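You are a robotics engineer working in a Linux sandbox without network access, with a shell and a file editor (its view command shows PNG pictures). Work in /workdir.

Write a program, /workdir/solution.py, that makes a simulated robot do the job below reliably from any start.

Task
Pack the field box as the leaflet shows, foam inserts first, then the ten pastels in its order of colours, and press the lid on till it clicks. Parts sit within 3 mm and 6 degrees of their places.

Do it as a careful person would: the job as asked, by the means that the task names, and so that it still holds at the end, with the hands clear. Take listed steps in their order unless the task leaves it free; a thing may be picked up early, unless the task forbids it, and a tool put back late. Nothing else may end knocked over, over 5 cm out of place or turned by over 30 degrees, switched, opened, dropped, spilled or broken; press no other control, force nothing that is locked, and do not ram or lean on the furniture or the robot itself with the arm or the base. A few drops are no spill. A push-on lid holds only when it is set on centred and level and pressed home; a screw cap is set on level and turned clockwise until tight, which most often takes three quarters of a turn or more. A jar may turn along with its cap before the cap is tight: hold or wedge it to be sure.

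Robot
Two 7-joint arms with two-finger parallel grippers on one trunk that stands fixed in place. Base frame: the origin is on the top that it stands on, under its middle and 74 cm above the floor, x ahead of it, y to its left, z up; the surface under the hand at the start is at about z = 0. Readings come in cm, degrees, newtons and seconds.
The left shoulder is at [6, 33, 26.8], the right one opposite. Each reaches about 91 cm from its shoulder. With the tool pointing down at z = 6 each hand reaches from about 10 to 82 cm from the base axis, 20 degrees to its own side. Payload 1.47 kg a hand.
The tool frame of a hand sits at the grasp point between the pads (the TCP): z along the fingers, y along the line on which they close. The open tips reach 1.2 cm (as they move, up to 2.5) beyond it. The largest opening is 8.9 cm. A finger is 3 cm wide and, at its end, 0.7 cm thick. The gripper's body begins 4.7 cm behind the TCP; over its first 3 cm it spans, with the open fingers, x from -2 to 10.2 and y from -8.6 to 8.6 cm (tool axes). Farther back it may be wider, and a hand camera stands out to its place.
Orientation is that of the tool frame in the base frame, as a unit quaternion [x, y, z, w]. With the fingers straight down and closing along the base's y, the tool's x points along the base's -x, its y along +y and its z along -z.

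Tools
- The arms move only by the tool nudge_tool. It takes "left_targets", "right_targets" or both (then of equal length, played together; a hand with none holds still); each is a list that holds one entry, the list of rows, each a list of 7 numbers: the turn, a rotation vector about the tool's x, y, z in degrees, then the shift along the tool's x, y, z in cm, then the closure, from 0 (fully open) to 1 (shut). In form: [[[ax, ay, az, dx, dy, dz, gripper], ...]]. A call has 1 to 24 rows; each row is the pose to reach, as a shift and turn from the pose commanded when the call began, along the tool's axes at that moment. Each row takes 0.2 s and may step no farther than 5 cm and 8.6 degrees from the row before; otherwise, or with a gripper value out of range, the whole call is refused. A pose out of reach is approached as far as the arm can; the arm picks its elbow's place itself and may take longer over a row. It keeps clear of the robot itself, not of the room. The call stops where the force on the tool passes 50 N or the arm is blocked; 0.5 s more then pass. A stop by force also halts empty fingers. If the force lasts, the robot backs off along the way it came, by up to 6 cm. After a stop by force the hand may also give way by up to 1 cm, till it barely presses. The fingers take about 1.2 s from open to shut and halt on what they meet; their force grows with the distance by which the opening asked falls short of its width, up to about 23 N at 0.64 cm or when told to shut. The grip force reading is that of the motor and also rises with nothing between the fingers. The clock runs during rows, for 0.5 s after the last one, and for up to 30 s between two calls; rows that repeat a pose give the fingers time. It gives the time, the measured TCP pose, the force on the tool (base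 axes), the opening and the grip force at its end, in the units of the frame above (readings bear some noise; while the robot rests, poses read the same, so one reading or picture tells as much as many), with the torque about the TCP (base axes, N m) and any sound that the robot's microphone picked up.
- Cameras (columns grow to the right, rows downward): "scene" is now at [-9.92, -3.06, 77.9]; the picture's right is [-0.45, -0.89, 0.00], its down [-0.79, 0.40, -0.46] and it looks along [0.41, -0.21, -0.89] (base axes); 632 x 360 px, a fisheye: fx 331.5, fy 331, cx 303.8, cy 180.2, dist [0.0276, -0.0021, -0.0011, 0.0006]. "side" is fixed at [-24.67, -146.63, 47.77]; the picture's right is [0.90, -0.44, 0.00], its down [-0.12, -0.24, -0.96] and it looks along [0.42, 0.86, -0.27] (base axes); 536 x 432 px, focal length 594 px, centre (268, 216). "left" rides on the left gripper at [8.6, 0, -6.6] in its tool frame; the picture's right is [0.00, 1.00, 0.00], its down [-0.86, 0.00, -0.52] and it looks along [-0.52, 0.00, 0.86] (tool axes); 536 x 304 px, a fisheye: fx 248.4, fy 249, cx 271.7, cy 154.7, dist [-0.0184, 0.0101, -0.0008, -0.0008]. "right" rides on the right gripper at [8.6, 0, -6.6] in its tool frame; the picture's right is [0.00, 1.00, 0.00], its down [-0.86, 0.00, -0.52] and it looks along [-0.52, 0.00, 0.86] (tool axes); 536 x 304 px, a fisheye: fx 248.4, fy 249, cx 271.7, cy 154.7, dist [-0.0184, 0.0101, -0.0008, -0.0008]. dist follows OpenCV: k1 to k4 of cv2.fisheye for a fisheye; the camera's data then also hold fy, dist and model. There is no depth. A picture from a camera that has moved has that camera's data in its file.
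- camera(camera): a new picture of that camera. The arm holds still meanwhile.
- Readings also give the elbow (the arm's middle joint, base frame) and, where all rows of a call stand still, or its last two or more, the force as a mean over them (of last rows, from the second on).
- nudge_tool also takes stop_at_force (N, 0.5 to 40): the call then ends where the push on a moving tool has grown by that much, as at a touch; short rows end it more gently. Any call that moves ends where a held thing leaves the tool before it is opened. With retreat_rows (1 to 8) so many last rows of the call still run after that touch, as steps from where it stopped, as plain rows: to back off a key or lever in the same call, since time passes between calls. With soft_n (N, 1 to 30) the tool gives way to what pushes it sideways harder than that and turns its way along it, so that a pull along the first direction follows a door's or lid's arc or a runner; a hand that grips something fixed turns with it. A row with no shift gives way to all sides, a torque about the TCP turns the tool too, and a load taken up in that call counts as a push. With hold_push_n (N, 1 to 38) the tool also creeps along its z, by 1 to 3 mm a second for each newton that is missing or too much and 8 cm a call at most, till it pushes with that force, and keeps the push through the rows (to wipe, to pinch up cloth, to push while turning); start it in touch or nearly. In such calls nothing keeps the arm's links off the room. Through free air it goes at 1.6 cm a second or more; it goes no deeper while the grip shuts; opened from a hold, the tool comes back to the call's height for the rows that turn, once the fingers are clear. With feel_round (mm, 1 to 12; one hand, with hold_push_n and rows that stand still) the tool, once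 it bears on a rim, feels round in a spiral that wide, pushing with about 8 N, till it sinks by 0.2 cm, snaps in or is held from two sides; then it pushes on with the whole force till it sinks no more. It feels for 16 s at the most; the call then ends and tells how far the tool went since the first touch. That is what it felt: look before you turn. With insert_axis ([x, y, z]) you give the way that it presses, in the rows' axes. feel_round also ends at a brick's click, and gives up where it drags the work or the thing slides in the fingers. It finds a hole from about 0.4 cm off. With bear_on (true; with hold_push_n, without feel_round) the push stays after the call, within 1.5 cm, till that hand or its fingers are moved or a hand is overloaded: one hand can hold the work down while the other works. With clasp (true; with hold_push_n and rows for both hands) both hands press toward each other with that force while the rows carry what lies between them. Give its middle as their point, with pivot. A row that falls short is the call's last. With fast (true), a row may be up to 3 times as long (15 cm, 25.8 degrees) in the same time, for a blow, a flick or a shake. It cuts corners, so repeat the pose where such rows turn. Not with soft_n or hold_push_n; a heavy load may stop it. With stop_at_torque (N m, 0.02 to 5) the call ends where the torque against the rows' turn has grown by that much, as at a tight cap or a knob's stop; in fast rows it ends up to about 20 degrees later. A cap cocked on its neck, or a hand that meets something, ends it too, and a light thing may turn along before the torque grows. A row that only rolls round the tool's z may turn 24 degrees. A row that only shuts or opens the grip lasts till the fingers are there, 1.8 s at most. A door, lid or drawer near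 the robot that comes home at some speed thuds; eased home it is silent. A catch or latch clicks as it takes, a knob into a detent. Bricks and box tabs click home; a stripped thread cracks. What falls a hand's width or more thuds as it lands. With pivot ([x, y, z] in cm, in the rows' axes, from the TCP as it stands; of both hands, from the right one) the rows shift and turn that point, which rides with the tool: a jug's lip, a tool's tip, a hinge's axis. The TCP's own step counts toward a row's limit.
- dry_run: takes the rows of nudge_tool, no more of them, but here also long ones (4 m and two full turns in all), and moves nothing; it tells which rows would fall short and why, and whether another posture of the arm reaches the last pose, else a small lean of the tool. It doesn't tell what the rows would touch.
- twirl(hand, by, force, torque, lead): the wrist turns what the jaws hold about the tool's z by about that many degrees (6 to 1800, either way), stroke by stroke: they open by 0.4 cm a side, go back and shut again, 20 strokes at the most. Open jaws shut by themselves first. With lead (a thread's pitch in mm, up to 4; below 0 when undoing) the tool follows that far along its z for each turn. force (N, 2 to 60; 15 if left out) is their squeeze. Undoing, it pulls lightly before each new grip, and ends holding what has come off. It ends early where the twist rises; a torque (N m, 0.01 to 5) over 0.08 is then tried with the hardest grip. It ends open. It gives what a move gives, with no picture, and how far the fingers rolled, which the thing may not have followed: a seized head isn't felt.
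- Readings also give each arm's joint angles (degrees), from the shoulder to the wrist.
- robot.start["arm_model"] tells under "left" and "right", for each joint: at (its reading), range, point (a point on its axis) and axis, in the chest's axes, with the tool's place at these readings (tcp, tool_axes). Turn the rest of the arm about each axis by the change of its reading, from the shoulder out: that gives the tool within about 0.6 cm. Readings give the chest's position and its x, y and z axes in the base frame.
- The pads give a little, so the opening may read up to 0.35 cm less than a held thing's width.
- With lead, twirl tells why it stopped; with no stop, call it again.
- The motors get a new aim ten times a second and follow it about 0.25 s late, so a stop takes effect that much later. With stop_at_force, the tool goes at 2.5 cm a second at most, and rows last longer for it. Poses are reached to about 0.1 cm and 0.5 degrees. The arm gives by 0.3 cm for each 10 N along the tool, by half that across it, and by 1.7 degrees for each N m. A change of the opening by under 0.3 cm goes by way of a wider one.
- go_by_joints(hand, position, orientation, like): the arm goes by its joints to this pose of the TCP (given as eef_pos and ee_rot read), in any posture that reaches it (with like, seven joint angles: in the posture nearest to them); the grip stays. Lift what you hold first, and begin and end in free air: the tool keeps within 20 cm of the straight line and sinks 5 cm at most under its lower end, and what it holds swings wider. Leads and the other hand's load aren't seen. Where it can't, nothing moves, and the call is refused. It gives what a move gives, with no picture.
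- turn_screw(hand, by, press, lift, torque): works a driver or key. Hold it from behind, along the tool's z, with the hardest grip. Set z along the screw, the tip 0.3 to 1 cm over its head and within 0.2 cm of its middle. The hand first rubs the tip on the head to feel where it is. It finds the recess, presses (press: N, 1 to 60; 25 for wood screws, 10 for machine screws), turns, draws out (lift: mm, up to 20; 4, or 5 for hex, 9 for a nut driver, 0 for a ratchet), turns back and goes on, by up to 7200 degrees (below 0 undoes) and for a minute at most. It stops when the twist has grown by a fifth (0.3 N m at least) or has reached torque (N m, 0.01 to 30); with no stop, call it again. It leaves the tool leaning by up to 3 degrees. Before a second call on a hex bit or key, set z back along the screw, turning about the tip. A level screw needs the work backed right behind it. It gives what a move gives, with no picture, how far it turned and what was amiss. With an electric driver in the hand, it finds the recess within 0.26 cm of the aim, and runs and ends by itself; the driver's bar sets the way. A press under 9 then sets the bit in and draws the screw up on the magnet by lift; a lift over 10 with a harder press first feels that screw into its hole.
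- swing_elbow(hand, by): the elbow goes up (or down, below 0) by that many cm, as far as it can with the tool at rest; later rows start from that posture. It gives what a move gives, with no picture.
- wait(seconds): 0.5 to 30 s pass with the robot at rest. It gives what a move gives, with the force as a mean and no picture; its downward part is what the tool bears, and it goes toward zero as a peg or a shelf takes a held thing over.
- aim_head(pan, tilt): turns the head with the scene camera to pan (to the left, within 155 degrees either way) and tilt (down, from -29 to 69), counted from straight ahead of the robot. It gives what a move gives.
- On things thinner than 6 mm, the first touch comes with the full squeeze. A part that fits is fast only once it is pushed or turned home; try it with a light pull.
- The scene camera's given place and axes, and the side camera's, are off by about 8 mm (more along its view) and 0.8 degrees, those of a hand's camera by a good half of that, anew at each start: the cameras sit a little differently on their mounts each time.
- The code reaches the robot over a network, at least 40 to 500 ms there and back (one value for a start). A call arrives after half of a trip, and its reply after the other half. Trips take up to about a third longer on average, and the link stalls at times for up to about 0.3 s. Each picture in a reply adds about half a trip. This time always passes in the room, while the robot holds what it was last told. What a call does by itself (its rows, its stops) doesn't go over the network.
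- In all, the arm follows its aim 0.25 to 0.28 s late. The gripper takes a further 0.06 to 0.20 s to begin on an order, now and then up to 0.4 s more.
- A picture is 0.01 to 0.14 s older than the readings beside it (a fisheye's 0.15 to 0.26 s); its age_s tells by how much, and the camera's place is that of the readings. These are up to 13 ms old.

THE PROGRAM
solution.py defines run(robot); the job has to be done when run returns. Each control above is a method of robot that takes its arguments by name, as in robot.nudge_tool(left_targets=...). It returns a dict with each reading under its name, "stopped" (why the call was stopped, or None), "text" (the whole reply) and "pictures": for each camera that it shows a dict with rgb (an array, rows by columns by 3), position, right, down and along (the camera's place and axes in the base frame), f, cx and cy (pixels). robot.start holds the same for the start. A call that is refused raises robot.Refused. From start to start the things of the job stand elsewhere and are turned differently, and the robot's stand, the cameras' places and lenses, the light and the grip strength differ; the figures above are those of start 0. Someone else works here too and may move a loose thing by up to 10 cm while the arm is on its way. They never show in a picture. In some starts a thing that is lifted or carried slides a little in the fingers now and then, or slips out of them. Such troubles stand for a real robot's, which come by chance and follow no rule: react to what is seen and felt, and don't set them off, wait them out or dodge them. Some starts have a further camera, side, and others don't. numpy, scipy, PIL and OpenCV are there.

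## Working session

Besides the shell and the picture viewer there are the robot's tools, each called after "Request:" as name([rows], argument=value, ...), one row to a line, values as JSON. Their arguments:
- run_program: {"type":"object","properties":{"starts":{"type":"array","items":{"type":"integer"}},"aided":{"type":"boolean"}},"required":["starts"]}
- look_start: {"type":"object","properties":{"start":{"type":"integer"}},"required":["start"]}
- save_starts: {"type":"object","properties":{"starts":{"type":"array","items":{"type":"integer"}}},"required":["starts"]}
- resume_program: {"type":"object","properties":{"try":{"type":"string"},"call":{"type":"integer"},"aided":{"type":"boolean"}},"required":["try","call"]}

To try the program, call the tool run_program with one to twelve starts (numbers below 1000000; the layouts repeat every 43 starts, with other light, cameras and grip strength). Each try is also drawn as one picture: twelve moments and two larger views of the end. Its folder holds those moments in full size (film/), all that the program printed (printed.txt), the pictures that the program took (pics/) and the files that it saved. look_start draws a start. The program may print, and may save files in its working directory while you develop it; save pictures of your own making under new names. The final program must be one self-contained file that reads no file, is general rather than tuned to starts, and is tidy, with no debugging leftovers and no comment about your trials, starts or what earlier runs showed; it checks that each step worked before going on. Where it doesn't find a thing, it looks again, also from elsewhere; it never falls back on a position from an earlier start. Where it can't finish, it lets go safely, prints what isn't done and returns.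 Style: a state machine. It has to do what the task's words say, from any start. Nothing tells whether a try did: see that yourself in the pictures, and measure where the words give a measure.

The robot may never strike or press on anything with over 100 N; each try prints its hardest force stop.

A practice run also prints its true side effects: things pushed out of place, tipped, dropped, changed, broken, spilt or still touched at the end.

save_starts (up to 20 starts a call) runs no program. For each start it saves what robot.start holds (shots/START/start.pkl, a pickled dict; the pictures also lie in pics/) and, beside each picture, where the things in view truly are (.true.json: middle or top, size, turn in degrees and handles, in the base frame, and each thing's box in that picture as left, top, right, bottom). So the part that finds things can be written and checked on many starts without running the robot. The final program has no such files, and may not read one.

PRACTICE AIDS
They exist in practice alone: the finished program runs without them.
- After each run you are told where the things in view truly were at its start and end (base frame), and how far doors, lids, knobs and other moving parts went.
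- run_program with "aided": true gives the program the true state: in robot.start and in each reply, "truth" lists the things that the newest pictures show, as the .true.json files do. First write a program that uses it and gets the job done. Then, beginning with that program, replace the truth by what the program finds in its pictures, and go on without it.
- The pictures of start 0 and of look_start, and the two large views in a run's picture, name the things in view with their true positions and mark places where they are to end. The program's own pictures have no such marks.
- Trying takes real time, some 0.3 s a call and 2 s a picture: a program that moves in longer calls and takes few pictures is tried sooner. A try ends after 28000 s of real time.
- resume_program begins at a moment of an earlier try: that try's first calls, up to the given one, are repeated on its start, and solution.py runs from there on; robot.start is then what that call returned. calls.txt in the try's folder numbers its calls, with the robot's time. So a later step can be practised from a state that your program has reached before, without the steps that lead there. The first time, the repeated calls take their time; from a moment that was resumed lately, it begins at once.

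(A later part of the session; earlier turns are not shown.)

View /workdir/v/m.png

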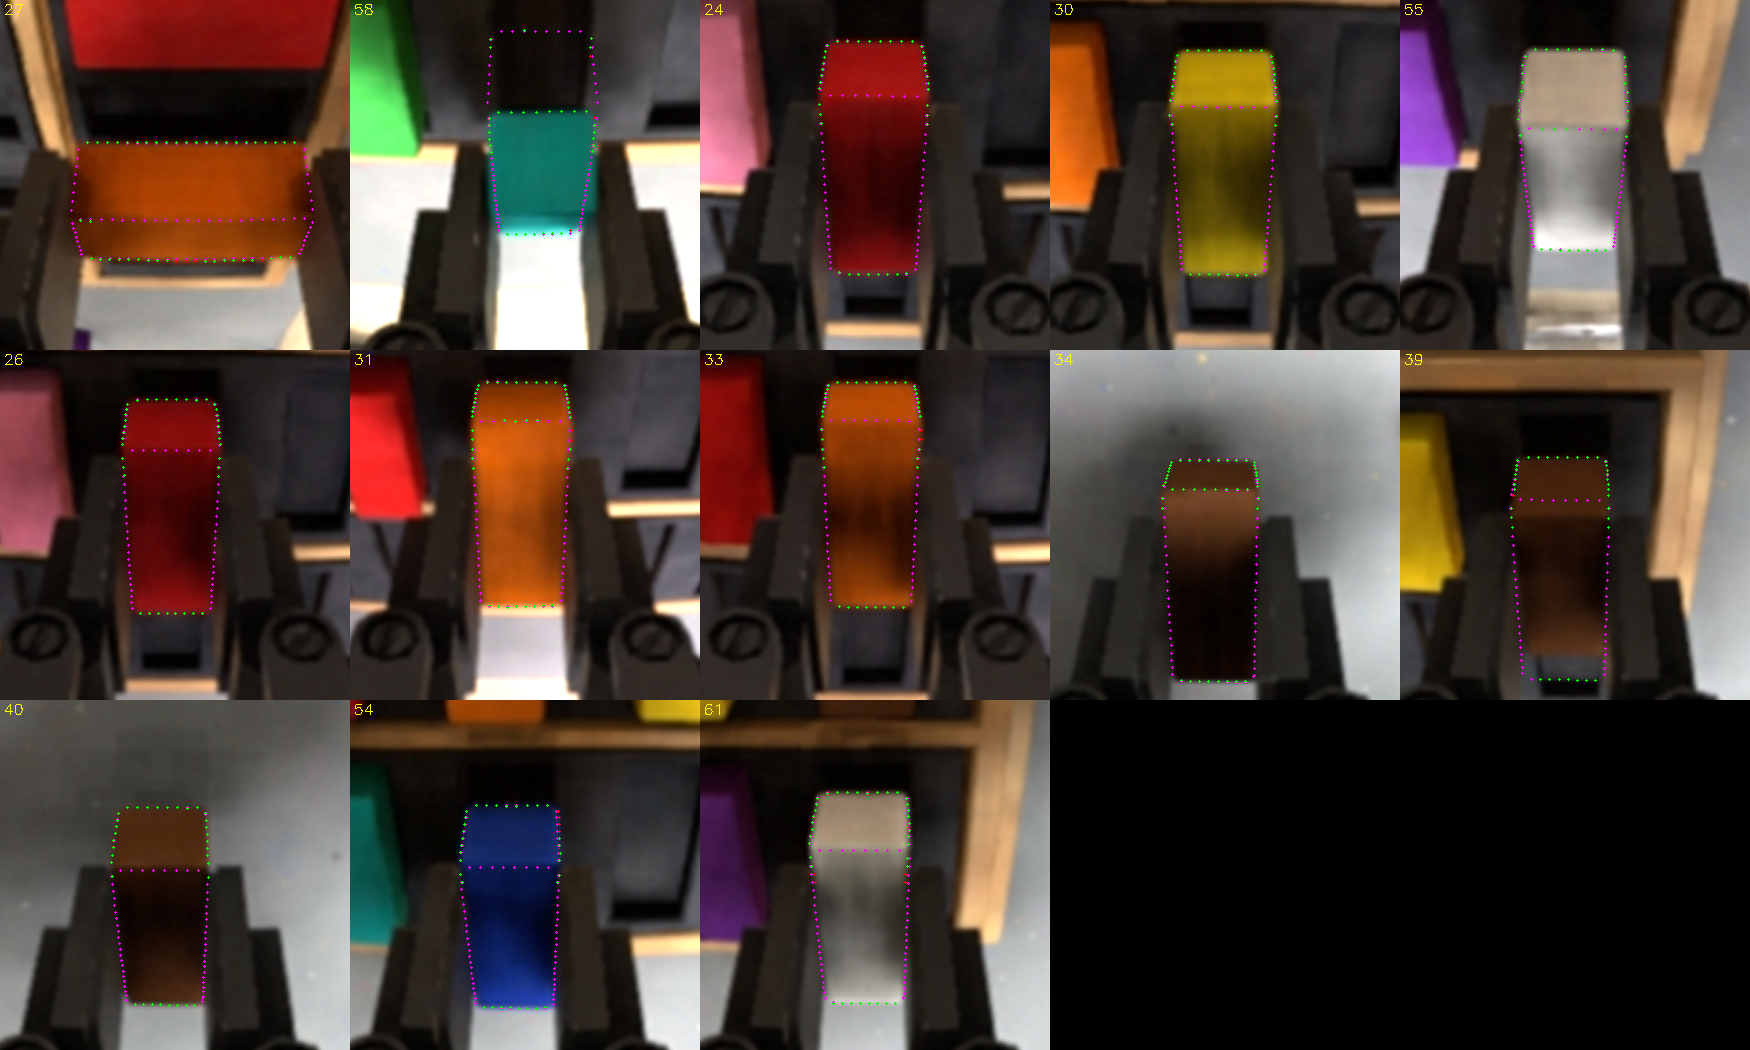

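```bash
cd /workdir && wc -l parts/*.py && cat parts/00_head.py parts/10_geometry.py parts/20_vision.py
```

```text
    7 parts/00_head.py
  100 parts/10_geometry.py
  240 parts/20_vision.py
   68 parts/25_things.py
   66 parts/30_arm.py
  133 parts/35_hand.py
  151 parts/40_room.py
   58 parts/45_moves.py
  196 parts/50_find.py
  153 parts/55_plan.py
  364 parts/60_job.py
    4 parts/90_run.py
 1540 total
import itertools

import cv2
import numpy as np
from scipy import ndimage
from scipy.optimize import linear_sum_assignment
from scipy.spatial.transform import Rotation

# ---------------------------------------------------------------------------
# Poses (4 x 4 matrices, cm) and solids (rows of x0, x1, y0, y1, z0, z1)
# ---------------------------------------------------------------------------

UP = np.array([0.0, 0.0, 1.0])


def pose(position=(0, 0, 0), rotation=None):
    T = np.eye(4)
    T[:3, 3] = position
    if rotation is not None:
        T[:3, :3] = rotation
    return T


def turn(axis, degrees):
    return pose(rotation=Rotation.from_euler(axis, degrees, degrees=True).as_matrix())


def shift(x=0.0, y=0.0, z=0.0):
    return pose((x, y, z))


def flat(x, y, z, yaw):
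    return shift(x, y, z) @ turn("z", yaw)


def twist(v):
    """The pose for a shift v[:3] and a rotation vector v[3:6] in degrees."""
    return pose(v[:3], Rotation.from_rotvec(np.array(v[3:6]), degrees=True).as_matrix())


def untwist(T):
    return np.r_[T[:3, 3], Rotation.from_matrix(T[:3, :3]).as_rotvec(degrees=True)]


def inverse(T):
    return pose(-T[:3, :3].T @ T[:3, 3], T[:3, :3].T)


def apply(T, points):
    return np.asarray(points, float) @ T[:3, :3].T + T[:3, 3]


def blend(A, B, share):
    return A @ twist(share * untwist(inverse(A) @ B))


def gap(A, B):
    """Distance in cm and angle in degrees between two poses."""
    v = untwist(inverse(A) @ B)
    return np.linalg.norm(v[:3]), np.linalg.norm(v[3:])


def yaw_of(T):
    return np.degrees(np.arctan2(T[1, 0], T[0, 0]))


def tilt_of(T):
    return np.degrees(np.arccos(np.clip(abs(T[2, 2]), 0, 1)))


def wrap(degrees, period=360.0):
    return (degrees + period / 2) % period - period / 2


def at_height(T, z):
    return pose((T[0, 3], T[1, 3], z), T[:3, :3])


def slab(x, y, z0, z1, at=(0.0, 0.0)):
    """A solid of size x by y about a point, between two heights."""
    return [at[0] - x / 2, at[0] + x / 2, at[1] - y / 2, at[1] + y / 2, z0, z1]


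def corners(solid):
    return np.array(list(itertools.product(solid[0:2], solid[2:4], solid[4:6])), float)


def distance_to(solids, points):
    """Signed distance from each point to the nearest of the solids."""
    solids = np.atleast_2d(solids)
    p = points[..., None, :]
    out = np.maximum(solids[:, 0::2] - p, p - solids[:, 1::2])
    return (np.linalg.norm(np.maximum(out, 0), axis=-1) + np.minimum(out.max(-1), 0)).min(-1)


def hidden_by(solids, eye, points):
    """Which points are hidden from the eye by the solids."""
    solids = np.atleast_2d(solids)
    ray = (eye - points)[:, None, :]
    ray = np.where(np.abs(ray) < 1e-9, 1e-9, ray)
    a = (solids[:, 0::2] - points[:, None, :]) / ray
    b = (solids[:, 1::2] - points[:, None, :]) / ray
    enter, leave = np.minimum(a, b).max(-1), np.maximum(a, b).min(-1)
    return ((leave > np.maximum(enter, 0)) & (enter < 1)).any(-1)


FINGERS_DOWN = turn("x", 180)

# ---------------------------------------------------------------------------
# Pictures, and fitting the edges of a known shape to them
# ---------------------------------------------------------------------------

# A colour's tint is the log of its red, green and blue against neutral grey, less their mean.
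TINTS = {"pink": (0.24, -0.21, -0.03), "red": (0.94, -0.46, -0.48), "orange": (0.8, 0.18, -0.98),
         "yellow": (0.49, 0.4, -0.89), "brown": (0.45, -0.01, -0.44), "green": (-0.34, 0.54, -0.2),
         "teal": (-0.93, 0.47, 0.46), "blue": (-0.61, -0.12, 0.73), "purple": (0.12, -0.52, 0.4),
         "white": (0.0, 0.0, 0.0), "wood": (0.29, 0.02, -0.31), "table": (0.13, 0.03, -0.16)}
OVEREXPOSED = dict(TINTS, yellow=(0.24, 0.26, -0.5), orange=(0.48, 0.1, -0.58), pink=(0.17, -0.14, -0.03),
                   brown=(9, 9, 9))


def tint_and_level(rgb, grey):
    log = np.log((rgb + 4) / (grey + 4)).astype(np.float32)
    level = log.mean(-1)
    return log - level[..., None], level


def likeness(rgb, grey, colour):
    """A measure for each pixel that is about 1 higher on a thing of this colour than around it."""
    tint, level = tint_and_level(rgb, grey)
    if colour == "white":
        return np.maximum(level - 2.5 * np.linalg.norm(tint, axis=-1), -0.6) / 0.6
    if colour == "black":
        return np.minimum(-level - 2 * np.linalg.norm(tint, axis=-1), 1.2) / 0.8
    if colour == "warm":
        return np.clip(tint[..., 0] - tint[..., 2], -0.1, 0.7) / 0.6
    known = np.array([*TINTS.values(), *OVEREXPOSED.values()], np.float32)
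    nearness = tint @ known.T - (known ** 2).sum(1) / 2
    bright = rgb.max(-1) > 185
    nearness[~bright, len(TINTS):] = nearness[bright, list(TINTS).index("brown")] = -9
    return (nearness.argmax(-1) % len(TINTS) == list(TINTS).index(colour)).astype(np.float32)


def tip_reach(opening):
    """How far the finger tips stand beyond the TCP: the fingers swing on 5.5 cm links."""
    return np.sqrt(5.5 ** 2 - (opening / 2 - 0.9) ** 2) - 2.98


def finger_solids(opening, margin=0.0):
    """The fingers and their links, in the tool frame."""
    tip, half = tip_reach(opening), opening / 2
    pieces = [(1.5, half, half + 0.75, tip - 1.4, tip),
              (1.5, half, half + 1.3, tip - 3.8, tip - 1.4),
              (1.3, half + 0.3, half + 2.8, tip - 6.0, tip - 3.6),
              (1.3, 0.0, half + 4.2, -8.0, tip - 5.2)]
    solids = np.array([[-x, x, *sorted((side * y0, side * y1)), z0, z1]
                       for x, y0, y1, z0, z1 in pieces for side in (1, -1)])
    return solids + margin * np.array([-1, 1] * 3)


class Lens:
    """The hand camera: its given data, and what they are off by (shift, turn, focal length, centre)."""

    SPREAD = np.array([0.4, 0.4, 0.7, 0.6, 0.6, 0.6, 0.005, 1.5, 1.5])

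    def __init__(self, picture, tool):
        axes = Rotation.from_matrix(np.array([picture["right"], picture["down"], picture["along"]]).T)
        self.mount = inverse(tool) @ pose(picture["position"], axes.as_matrix())
        self.focal = np.array([picture["f"], picture.get("fy", picture["f"])])
        self.centre = np.array([picture["cx"], picture["cy"]])
        self.error = np.zeros(9)
        self.grey = np.full(3, 115.0)
        self.angles = np.linspace(0, 1.45, 1000)
        if picture.get("model") == "fisheye":
            self.radii = self.angles * np.polyval(np.r_[picture["dist"][::-1], 1], self.angles ** 2)
        else:
            self.radii = np.tan(self.angles)


class View:
    """One picture of the hand camera, with the hand's pose and opening when it was taken."""

    def __init__(self, rgb, tool, opening, lens):
        self.rgb = cv2.GaussianBlur(rgb.astype(np.float32), (0, 0), 0.6)
        self.tool, self.opening, self.lens = tool, opening, lens

    def camera(self, error=None):
        return self.tool @ self.lens.mount @ twist(self.lens.error if error is None else error)

    @property
    def eye(self):
        return self.camera()[:3, 3]

    def project(self, points, error=None):
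        lens = self.lens
        error = lens.error if error is None else error
        q = apply(inverse(self.camera(error)), points)
        off_axis = np.maximum(np.hypot(q[..., 0], q[..., 1]), 1e-9)
        radius = np.interp(np.arctan2(off_axis, q[..., 2]), lens.angles, lens.radii)
        return q[..., :2] * (radius / off_axis)[..., None] * lens.focal * (1 + error[6]) + lens.centre + error[7:9]

    def rays(self, uv):
        lens = self.lens
        xy = (np.asarray(uv, float) - lens.centre - lens.error[7:9]) / (lens.focal * (1 + lens.error[6]))
        radius = np.maximum(np.linalg.norm(xy, axis=-1, keepdims=True), 1e-9)
        angle = np.interp(radius, lens.radii, lens.angles)
        return np.concatenate([xy / radius * np.sin(angle), np.cos(angle)], -1) @ self.camera()[:3, :3].T

    def on_plane(self, uv, z):
        rays, eye = self.rays(uv), self.eye
        return eye + rays * (z - eye[2]) / np.minimum(rays[..., 2:], -1e-3)

    def sees(self, points, border=4.0):
        """Which points lie in the picture and are not behind the fingers."""
        points = np.asarray(points, float)
        uv = self.project(points)
        height, width = self.rgb.shape[:2]
        inside = ((uv > border) & (uv < [width - 1 - border, height - 1 - border])).all(-1)
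        inside &= np.linalg.norm((uv - self.lens.centre) / self.lens.focal, axis=-1) < 1.02
        to_tool = inverse(self.tool)
        fingers = finger_solids(self.opening, 0.15)
        inside[inside] = ~hidden_by(fingers, apply(to_tool, self.eye), apply(to_tool, points[inside]))
        return inside

    def sample(self, uv):
        """Colours at sub-pixel places."""
        where = [uv[..., 1], uv[..., 0]]
        return np.stack([ndimage.map_coordinates(self.rgb[..., c], where, order=1, mode="nearest")
                         for c in range(3)], -1)

    def colours(self, points):
        return self.sample(self.project(points))

    def keyed(self, colour):
        """The same view, bright where it shows this colour and dark elsewhere."""
        key = 100 + 80 * np.clip(likeness(self.rgb, self.lens.grey, colour), -1.2, 1.8)
        return View(np.dstack([cv2.GaussianBlur(key, (0, 0), 0.9)] * 3), self.tool, self.opening, self.lens)


class Shape:
    """A body made of solids, with points along its outer edges and the two faces that meet there."""

    def __init__(self, solids, spacing, top_only=False, clear=False, outline_only=False, within=(99, 99)):
        self.solids = np.array(solids, float)
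        self.top_only, self.clear, self.outline_only = top_only, clear, outline_only
        rows = []
        for solid, along in itertools.product(self.solids, range(3)):
            low, size = solid[0::2], solid[1::2] - solid[0::2]
            count = int((size[along] - 0.3) / spacing) + 1
            i, j = (along + 1) % 3, (along + 2) % 3
            for a, b in itertools.product((0, 1), repeat=2):
                points = np.tile(low + size / 2, (count, 1))
                points[:, along] += (np.arange(count) - (count - 1) / 2) * spacing
                points[:, i], points[:, j] = low[i] + a * size[i], low[j] + b * size[j]
                upper, lower = sorted([np.eye(3)[i] * (2 * a - 1), np.eye(3)[j] * (2 * b - 1)], key=lambda n: -n[2])
                free = np.all([distance_to(self.solids, points + 0.02 * d) > 0
                               for d in (upper - lower, lower - upper, upper + lower)], 0)
                widths = abs(size @ lower), min(abs(size @ upper), 1.2)
                rows += [np.r_[p, np.eye(3)[along], upper, lower, widths] for p in points[free]]
        rows = np.array([row for row in rows if (np.abs(row[:2]) < within).all()])
        self.points, self.along, self.upper, self.lower, self.widths = np.split(rows, [3, 6, 9, 12], axis=1)
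        self.hull = np.c_[self.solids[:, 0::2].min(0), self.solids[:, 1::2].max(0)].ravel()


def find_edges(view, shape, T, reach, covers):
    """Looks across each visible edge of the shape at pose T, up to reach pixels, for a step in colour.

    Returns the edge points found, their normals and places in the picture, and how many were looked for."""
    eye = apply(inverse(T), view.eye)
    distance = np.linalg.norm(eye - shape.points, axis=1, keepdims=True)
    ray = (eye - shape.points) / distance
    facing = np.c_[(ray * shape.upper).sum(1), (ray * shape.lower).sum(1)]
    face_pixels = shape.widths * facing / distance * view.lens.focal[0]
    outward = shape.upper + shape.lower
    crease, top = (facing > 0).all(1), shape.upper[:, 2] > 0.5
    outline = ~crease & ~hidden_by(shape.solids, eye, shape.points + 0.12 * outward - 5 * ray)
    keep = outline
    if not shape.outline_only:
        keep = (facing > 0.05).any(1) & ~((face_pixels > 0) & (face_pixels < 2.5)).any(1)
        keep &= (crease | outline) & top if shape.top_only else (crease & top) | outline
    keep &= ~hidden_by(shape.solids, eye, shape.points + 0.01 * outward)
    world = apply(T, shape.points + 0.01 * outward)
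    keep[keep] = view.sees(world[keep])
    for place, solids in covers:
        keep[keep] = ~hidden_by(solids, apply(inverse(place), view.eye), apply(inverse(place), world[keep]))
    points, crease = shape.points[keep], crease[keep]
    if not len(points):
        return points, np.zeros((0, 2)), np.zeros((0, 2)), 0

    uv = view.project(apply(T, points))
    tangent = view.project(apply(T, points + 0.1 * shape.along[keep])) - uv
    tangent /= np.linalg.norm(tangent, axis=1, keepdims=True) + 1e-9
    normal = np.c_[-tangent[:, 1], tangent[:, 0]]
    off_face = np.where(facing[keep, :1] > 0, shape.lower[keep], shape.upper[keep])
    normal *= np.sign(((view.project(apply(T, points + 0.1 * off_face)) - uv) * normal).sum(1))[:, None]

    offsets = np.arange(-reach - 1, reach + 1.01, 0.5)
    line = uv[:, None] + offsets[:, None] * normal[:, None]
    profile = np.mean([view.sample(line + k * tangent[:, None]) for k in (-1.5, 0, 1.5)], 0)
    slope, offsets = profile[:, 2:] - profile[:, :-2], offsets[1:-1]
    strength = np.linalg.norm(slope, axis=2)
    if shape.outline_only:
        strength = np.maximum(-slope.sum(2), 0)
    elif not shape.clear:
        strength[crease] = np.maximum(-slope[crease].sum(2) / np.sqrt(3), 0)
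    peak = (strength[:, 1:-1] >= strength[:, :-2]) & (strength[:, 1:-1] > strength[:, 2:])
    score = strength[:, 1:-1] * peak * np.exp(-0.5 * (offsets[1:-1] / (0.8 * reach)) ** 2)
    best, each = score.argmax(1) + 1, np.arange(len(points))
    before, at, after = (strength[each, best + k] for k in (-1, 0, 1))
    offset = offsets[best] + 0.25 * (before - after) / np.minimum(before - 2 * at + after, -1e-6)
    least = 20 if shape.outline_only else 1.5 + (0.02 if shape.clear else 0.06) * profile.mean((1, 2))
    found = (score.max(1) > 0) & (at > least)
    return points[found], normal[found], (uv + offset[:, None] * normal)[found], len(points)


def fit(shapes, views, T, spread, reaches, covers=(), calibrate=False):
    """Moves the pose T, within its spread, till the shapes' edges lie on those of the pictures.

    With calibrate, the camera's error is found too. Returns the pose and the share of edges that match."""
    lens = views[0].lens
    x, centre = np.r_[np.zeros(6), lens.error], np.zeros(15)
    count = 15 if calibrate else 6
    prior = 1 / np.r_[spread, Lens.SPREAD][:count] ** 2

    def misses(x):
        placed = T @ twist(x)
        return np.concatenate([((view.project(apply(placed, points), x[6:]) - uv) * normal).sum(1)
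                               for view, (points, normal, uv, _) in edges])

    for reach in reaches:
        edges = [(view, find_edges(view, shape, T @ twist(x), reach, covers)) for view in views for shape in shapes]
        miss = misses(x)
        J = np.stack([(misses(x + step) - miss) / 1e-3 for step in 1e-3 * np.eye(15)[:count]], 1)
        change = np.zeros(count)
        for scale in (0.7, 0.4, 0.3):
            weight = (1 + ((miss + J @ change) / (scale * reach)) ** 2) ** -2 / max(1.0, reach / 2) ** 2
            change = -np.linalg.solve(J.T @ (J * weight[:, None]) + np.diag(prior),
                                      J.T @ (weight * miss) + prior * (x - centre)[:count])
        x[:count] += change
        lens.error = x[6:].copy()
    sought = sum(edge[3] for _, edge in edges)
    return T @ twist(x), (np.abs(misses(x)) < 0.55 * reaches[-1]).sum() / max(sought, 12)


FINE = (3, 2, 1.5, 1.5)
MEDIUM = (7, 5, 4) + FINE
COARSE = (14, 12, 10) + MEDIUM
```

```bash
cd /workdir && cat parts/25_things.py parts/30_arm.py parts/35_hand.py
```

```text
# ---------------------------------------------------------------------------
# The things of the job. The box frame lies on the table under the box's middle,
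# x toward the leaflet and y to the left; the parts' frames match it when packed.
# ---------------------------------------------------------------------------

COLOURS = ("blue", "brown", "green", "orange", "pink", "purple", "red", "teal", "white", "yellow")
ROW_X = (3.2, -3.2)
SLOT_Y = (7.2, 3.6, 0.0, -3.6, -7.2)
BOARD_TOP, BOX_FLOOR, BOX_LEDGE, BOX_RIM = 1.0, 1.6, 2.15, 3.2
SLOT_DEPTH = 0.8


def frame(outer, inner, z0, z1):
    """Four walls between an outer and an inner rectangle."""
    (X, Y), (x, y) = np.array(outer) / 2, np.array(inner) / 2
    return [[-X, -x, -Y, Y, z0, z1], [x, X, -Y, Y, z0, z1], [-x, x, -Y, -y, z0, z1], [-x, x, y, Y, z0, z1]]


def insert_solids():
    ends = [-9.3] + sorted(y + side for y in SLOT_Y for side in (-1, 1)) + [9.3]
    ribs = [[-2.4, 2.4, a, b, -0.8, 0.8] for a, b in zip(ends[0::2], ends[1::2])]
    return [slab(5.6, 18.6, -0.8, 0.8 - SLOT_DEPTH)] + frame((5.6, 18.6), (4.8, 0), -0.8, 0.8)[:2] + ribs


BOX = Shape([slab(15.3, 21.9, BOARD_TOP, BOX_FLOOR), slab(0.6, 18.8, BOX_FLOOR, BOX_RIM)]
            + frame((15.3, 21.9), (12.2, 18.8), BOARD_TOP, BOX_LEDGE)
            + frame((13.8, 20.4), (12.2, 18.8), BOX_FLOOR, BOX_RIM), 0.6, top_only=True)
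BOX_THROUGH_LID = Shape(BOX.solids, 0.6, top_only=True, clear=True)
INSERT = Shape(insert_solids(), 0.4)
INSERT_SLOTS = Shape(insert_solids(), 0.25, top_only=True, within=(2.6, 9))
PASTEL = Shape([slab(4.56, 1.76, -0.88, 0.88)], 0.2)    # 4.6 by 1.8 cm, less what its rounded edges take off
LID_TRAY = Shape([slab(14.8, 21.4, 0, 2.6)], 0.4, top_only=True, clear=True)
LID_HANDLE = Shape([slab(1.35, 9.85, 4.2, 5.3)] + [slab(1.35, 1.6, 2.6, 4.2, (0, y)) for y in (3.9, -3.9)], 0.2)
BOARD = Shape([slab(30, 76, 0, BOARD_TOP)], 1.0, top_only=True)
LEAFLET = Shape([[0, 0.3, -21, 21, 0, 30.6]], 1.0)
LEAFLET_LEAN = 30.0
LEAFLET_SWATCHES = [(0, y, z) for z in (8.3, 4.2) for y in np.linspace(-8.2, -17.2, 5)]    # its view from above
BOX_OUTLINE = Shape([slab(15.3, 21.9, BOARD_TOP, BOX_LEDGE), slab(13.8, 20.4, BOX_LEDGE, BOX_RIM)], 0.6,
                    outline_only=True)
BOARD_FROM_BOX = shift(-5.5)


class Part:
    """A loose thing to be packed, and what is known of its pose."""

    def __init__(self, kind, name, colour, shapes, place):
        self.kind, self.name, self.colour, self.shapes, self.place = kind, name, colour, shapes, place
        self.solids = np.vstack([shape.solids for shape in shapes])
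        self.opaque = np.vstack([shape.solids for shape in shapes if not shape.clear])
        self.outline = Shape(shapes[0].solids if kind == "lid" else [shapes[0].hull], 0.3, outline_only=True)
        self.hull = np.c_[self.solids[:, 0::2].min(0), self.solids[:, 1::2].max(0)].ravel()
        self.pose = None
        self.packed = False
        self.entry = {"insert": BOX_RIM - BOX_FLOOR, "pastel": SLOT_DEPTH, "lid": BOX_RIM - BOX_LEDGE}[kind]
        self.attempts = 0
        self.bad_grasps = set()


def packing_list(colours):
    """The parts in the order of packing, each with its place in the box frame.

    The colours are those of the back row, then of the front row, from left to right."""
    inserts = [Part("insert", f"{row} foam insert", "black", [INSERT], shift(x, 0, BOX_FLOOR + 0.8))
               for row, x in zip(("back", "front"), ROW_X)]
    pastels = [Part("pastel", f"{colour} pastel", colour, [PASTEL], shift(x, y, BOX_RIM - SLOT_DEPTH + 0.9))
               for colour, (x, y) in zip(colours, itertools.product(ROW_X, SLOT_Y))]
    return inserts + pastels + [Part("lid", "lid", "wood", [LID_HANDLE, LID_TRAY], shift(0, 0, BOX_LEDGE))]

# ---------------------------------------------------------------------------
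# The arm's kinematics
# ---------------------------------------------------------------------------

class Chain:
    """Forward and inverse kinematics of one arm, for many postures at once."""

    def __init__(self, start, side):
        model = start["arm_model"][side]
        chest = pose(start["chest position"], np.array(start["chest axes"]).T)
        axes = np.array(model["axis"]) @ chest[:3, :3].T
        self.axes = axes / np.linalg.norm(axes, axis=1, keepdims=True)
        self.points = apply(chest, model["point"])
        self.tool = chest @ pose(model["tcp"], Rotation.from_matrix(np.array(model["tool_axes"]).T).as_matrix())
        self.at = np.array(model["at"])
        self.low, self.high = np.array(model["range"]).T
        self.shoulder = self.points[0]
        self.sense = np.sign(self.axes[0, 2])

    def forward(self, q):
        """Tool poses, joint points and joint axes for postures q (n x 7, degrees)."""
        q = np.atleast_2d(q)
        angle = np.radians(q - self.at)
        R, t = np.tile(np.eye(3), (len(q), 1, 1)), np.zeros((len(q), 3))
        points, axes = [], []
        for j, (axis, point) in enumerate(zip(self.axes, self.points)):
            points.append(R @ point + t)
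            axes.append(R @ axis)
            K = np.cross(np.eye(3), axis)
            a = angle[:, j, None, None]
            R = R @ (np.eye(3) + np.sin(a) * K + (1 - np.cos(a)) * (K @ K))
            t = points[-1] - R @ point
        T = np.tile(np.eye(4), (len(q), 1, 1))
        T[:, :3, :3] = R @ self.tool[:3, :3]
        T[:, :3, 3] = R @ self.tool[:3, 3] + t
        return T, np.stack(points, 1), np.stack(axes, 1)

    def solve(self, targets, seeds=None, margin=3.0, rounds=40):
        """Postures for the tool poses, elbow up, and whether each reaches its pose."""
        targets = np.array(targets).reshape(-1, 4, 4)
        q = self.seeds(targets) if seeds is None else np.broadcast_to(seeds, (len(targets), 7)).astype(float)
        low, high = self.low + margin, self.high - margin
        for step in range(rounds + 1):
            T, points, axes = self.forward(q)
            spin = Rotation.from_matrix(targets[:, :3, :3] @ T[:, :3, :3].transpose(0, 2, 1)).as_rotvec()
            error = np.hstack([(targets[:, :3, 3] - T[:, :3, 3]) / 30, spin])
            if step == rounds:
                break
            J = np.concatenate([np.cross(axes, T[:, None, :3, 3] - points) / 30, axes], 2).transpose(0, 2, 1)
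            push = np.einsum("nij,ni->nj", J, error)
            J = J * ~(((q <= low) & (push < 0)) | ((q >= high) & (push > 0)))[:, None, :]
            inv = J.transpose(0, 2, 1) @ np.linalg.inv(J @ J.transpose(0, 2, 1) + 5e-4 * np.eye(6))
            relax = -np.radians(q) * [0, 0, 0.3, 0, 0.05, 0, 0] * (step < 0.7 * rounds)
            dq = np.degrees(relax + np.einsum("nij,nj->ni", inv, error - np.einsum("nij,nj->ni", J, relax)))
            q = np.clip(q + dq * np.minimum(1, 20 / (np.abs(dq).max(1, keepdims=True) + 1e-9)), low, high)
        return q, np.linalg.norm(error, axis=1) < 2e-3

    def seeds(self, targets):
        wrist = targets[:, :3, 3] - 24 * targets[:, :3, 2] - self.shoulder
        bearing = np.degrees(np.arctan2(wrist[:, 1], wrist[:, 0]))
        yaw = np.degrees(np.arctan2(targets[:, 0, 1], -targets[:, 1, 1]))
        q = np.tile([0.0, 0, 0, 125, 0, 55, 0], (len(targets), 1))
        q[:, 0] = self.sense * bearing
        q[:, 6] = np.clip(self.sense * wrap(bearing - yaw), -170, 170)
        return q

def hand_spheres(opening):
    """Points and radii that cover the gripper and its camera, in the tool frame."""
    fingers = [np.array(list(itertools.product(np.linspace(s[0], s[1], 4), s[2:4], np.linspace(s[4], s[5], 2))))
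               for s in finger_solids(opening)[:6]]
    fingers = np.vstack(fingers)
    knuckle = opening / 2 + 2.4
    body = np.array([[0, knuckle, -5.5, 2.0], [0, -knuckle, -5.5, 2.0], [0, 2.5, -7.5, 2.8], [0, -2.5, -7.5, 2.8],
                     [0, 0, -11.5, 5.0], [0, 0, -17, 5.0], [8, 0, -7.4, 2.9], [5, 0, -10, 3.0]])
    return np.vstack([fingers, body[:, :3]]), np.r_[np.zeros(len(fingers)), body[:, 3]]


class Hand:
    """Moves one arm and keeps its latest readings."""

    WIDEST = 8.9

    def __init__(self, robot, side):
        self.robot, self.side = robot, side
        self.chain = Chain(robot.start, side)
        self.reply = robot.start
        self.aim = self.pose
        self.closure = 1 - self.opening / self.WIDEST
        self.gripped = None
        self.heard = ""
        self.lens = Lens(robot.start["pictures"][side], self.pose)

    def call(self, control, **arguments):
        self.reply = getattr(self.robot, control)(**arguments)
        self.heard += str(self.reply.get("heard") or "")

    def read(self, name):
        return self.reply[f"{self.side}_{name}"]

    @property
    def pose(self):
        return pose(self.read("eef_pos"), Rotation.from_quat(self.read("ee_rot")).as_matrix())

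    @property
    def joints(self):
        return np.array(self.read("joint angles"), float)

    @property
    def opening(self):
        return float(self.read("grip_width"))

    @property
    def lost_load(self):
        return self.gripped is not None and not -0.45 < self.opening - self.gripped < 0.35

    def rows(self, poses):
        closure = float(np.clip(self.closure, 0, 1))
        steps = [untwist(inverse(self.aim) @ T) for T in poses]
        return {f"{self.side}_targets": [[[*map(float, v[3:]), *map(float, v[:3]), closure] for v in steps]]}

    def follow(self, waypoints, step=4.0, hold=0, slack=1.5, **options):
        """Moves in straight lines through the waypoints. Returns why it was stopped, or None."""
        poses, last = [], self.aim
        for T in waypoints:
            distance, angle = gap(last, T)
            count = int(max(1, np.ceil(distance / step), np.ceil(angle / 7.5)))
            poses += [blend(last, T, k / count) for k in range(1, count + 1)]
            last = T
        poses += [last] * hold
        for first in range(0, len(poses), 24):
            batch = poses[first:first + 24]
            self.call("nudge_tool", **self.rows(batch), **options)
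            distance, angle = gap(batch[-1], self.pose)
            stopped = self.reply["stopped"] or ("fell short" if distance > slack or angle > 6 else None)
            self.aim = self.pose if stopped else batch[-1]
            if stopped:
                return stopped
        return None

    def settle(self, T):
        """Comes to T as exactly as the joints' play allows."""
        self.follow([T], step=1.0)
        for _ in range(4):
            miss = T[:3, 3] - self.pose[:3, 3]
            if np.abs(miss[:2]).max() < 0.05 and gap(T, self.pose)[1] < 0.3:
                break
            self.follow([self.aim @ twist(0.6 * untwist(inverse(self.pose) @ T))])

    def rest(self):
        """Stands still for a moment and returns the mean force on the tool."""
        self.call("wait", seconds=0.5)
        return np.array(self.read("mean force"))

    def step(self, x=0.0, y=0.0, z=0.0):
        """A small move that may press on something. Returns the mean force at its end."""
        stopped = self.follow([shift(x, y, z) @ self.aim], step=0.12, hold=3, slack=3.0)
        return self.rest() if stopped else np.array(self.read("mean force"))

    def weigh(self):
        """The force on the tool and the torque about the TCP (N cm), as means over a few readings."""
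        readings = []
        for _ in range(4):
            readings.append(np.r_[self.rest(), 100 * np.array(self.read("moment"))])
        return np.split(np.mean(readings, 0), 2)

    def touch(self, T, force, step=0.4):
        """Moves slowly toward T and tells whether something was met on the way."""
        return self.follow([T], step=step, stop_at_force=force) is not None

    def reaches(self, T):
        return not any("short" in key for key in self.robot.dry_run(**self.rows([T])))

    def open_to(self, opening):
        self.closure, self.gripped = 1 - opening / self.WIDEST, None
        self.follow([self.aim], hold=1)

    def grip(self, width):
        """Shuts the fingers and tells whether they hold something of that width."""
        self.open_to(0)
        self.gripped = width
        return not self.lost_load

    def go_by_joints(self, T, joints):
        try:
            self.call("go_by_joints", hand=self.side, position=T[:3, 3].tolist(), like=[float(q) for q in joints],
                      orientation=Rotation.from_matrix(T[:3, :3]).as_quat().tolist())
        except self.robot.Refused:
            return False
        self.aim = self.pose
        return not self.reply["stopped"]

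    def look(self):
        self.rest()
        distance, angle = gap(self.aim, self.pose)
        if distance > 0.25 or angle > 0.8:
            self.aim = self.pose
        picture = self.robot.camera(camera=self.side)["pictures"][self.side]
        return View(picture["rgb"], self.pose, self.opening, self.lens)
```

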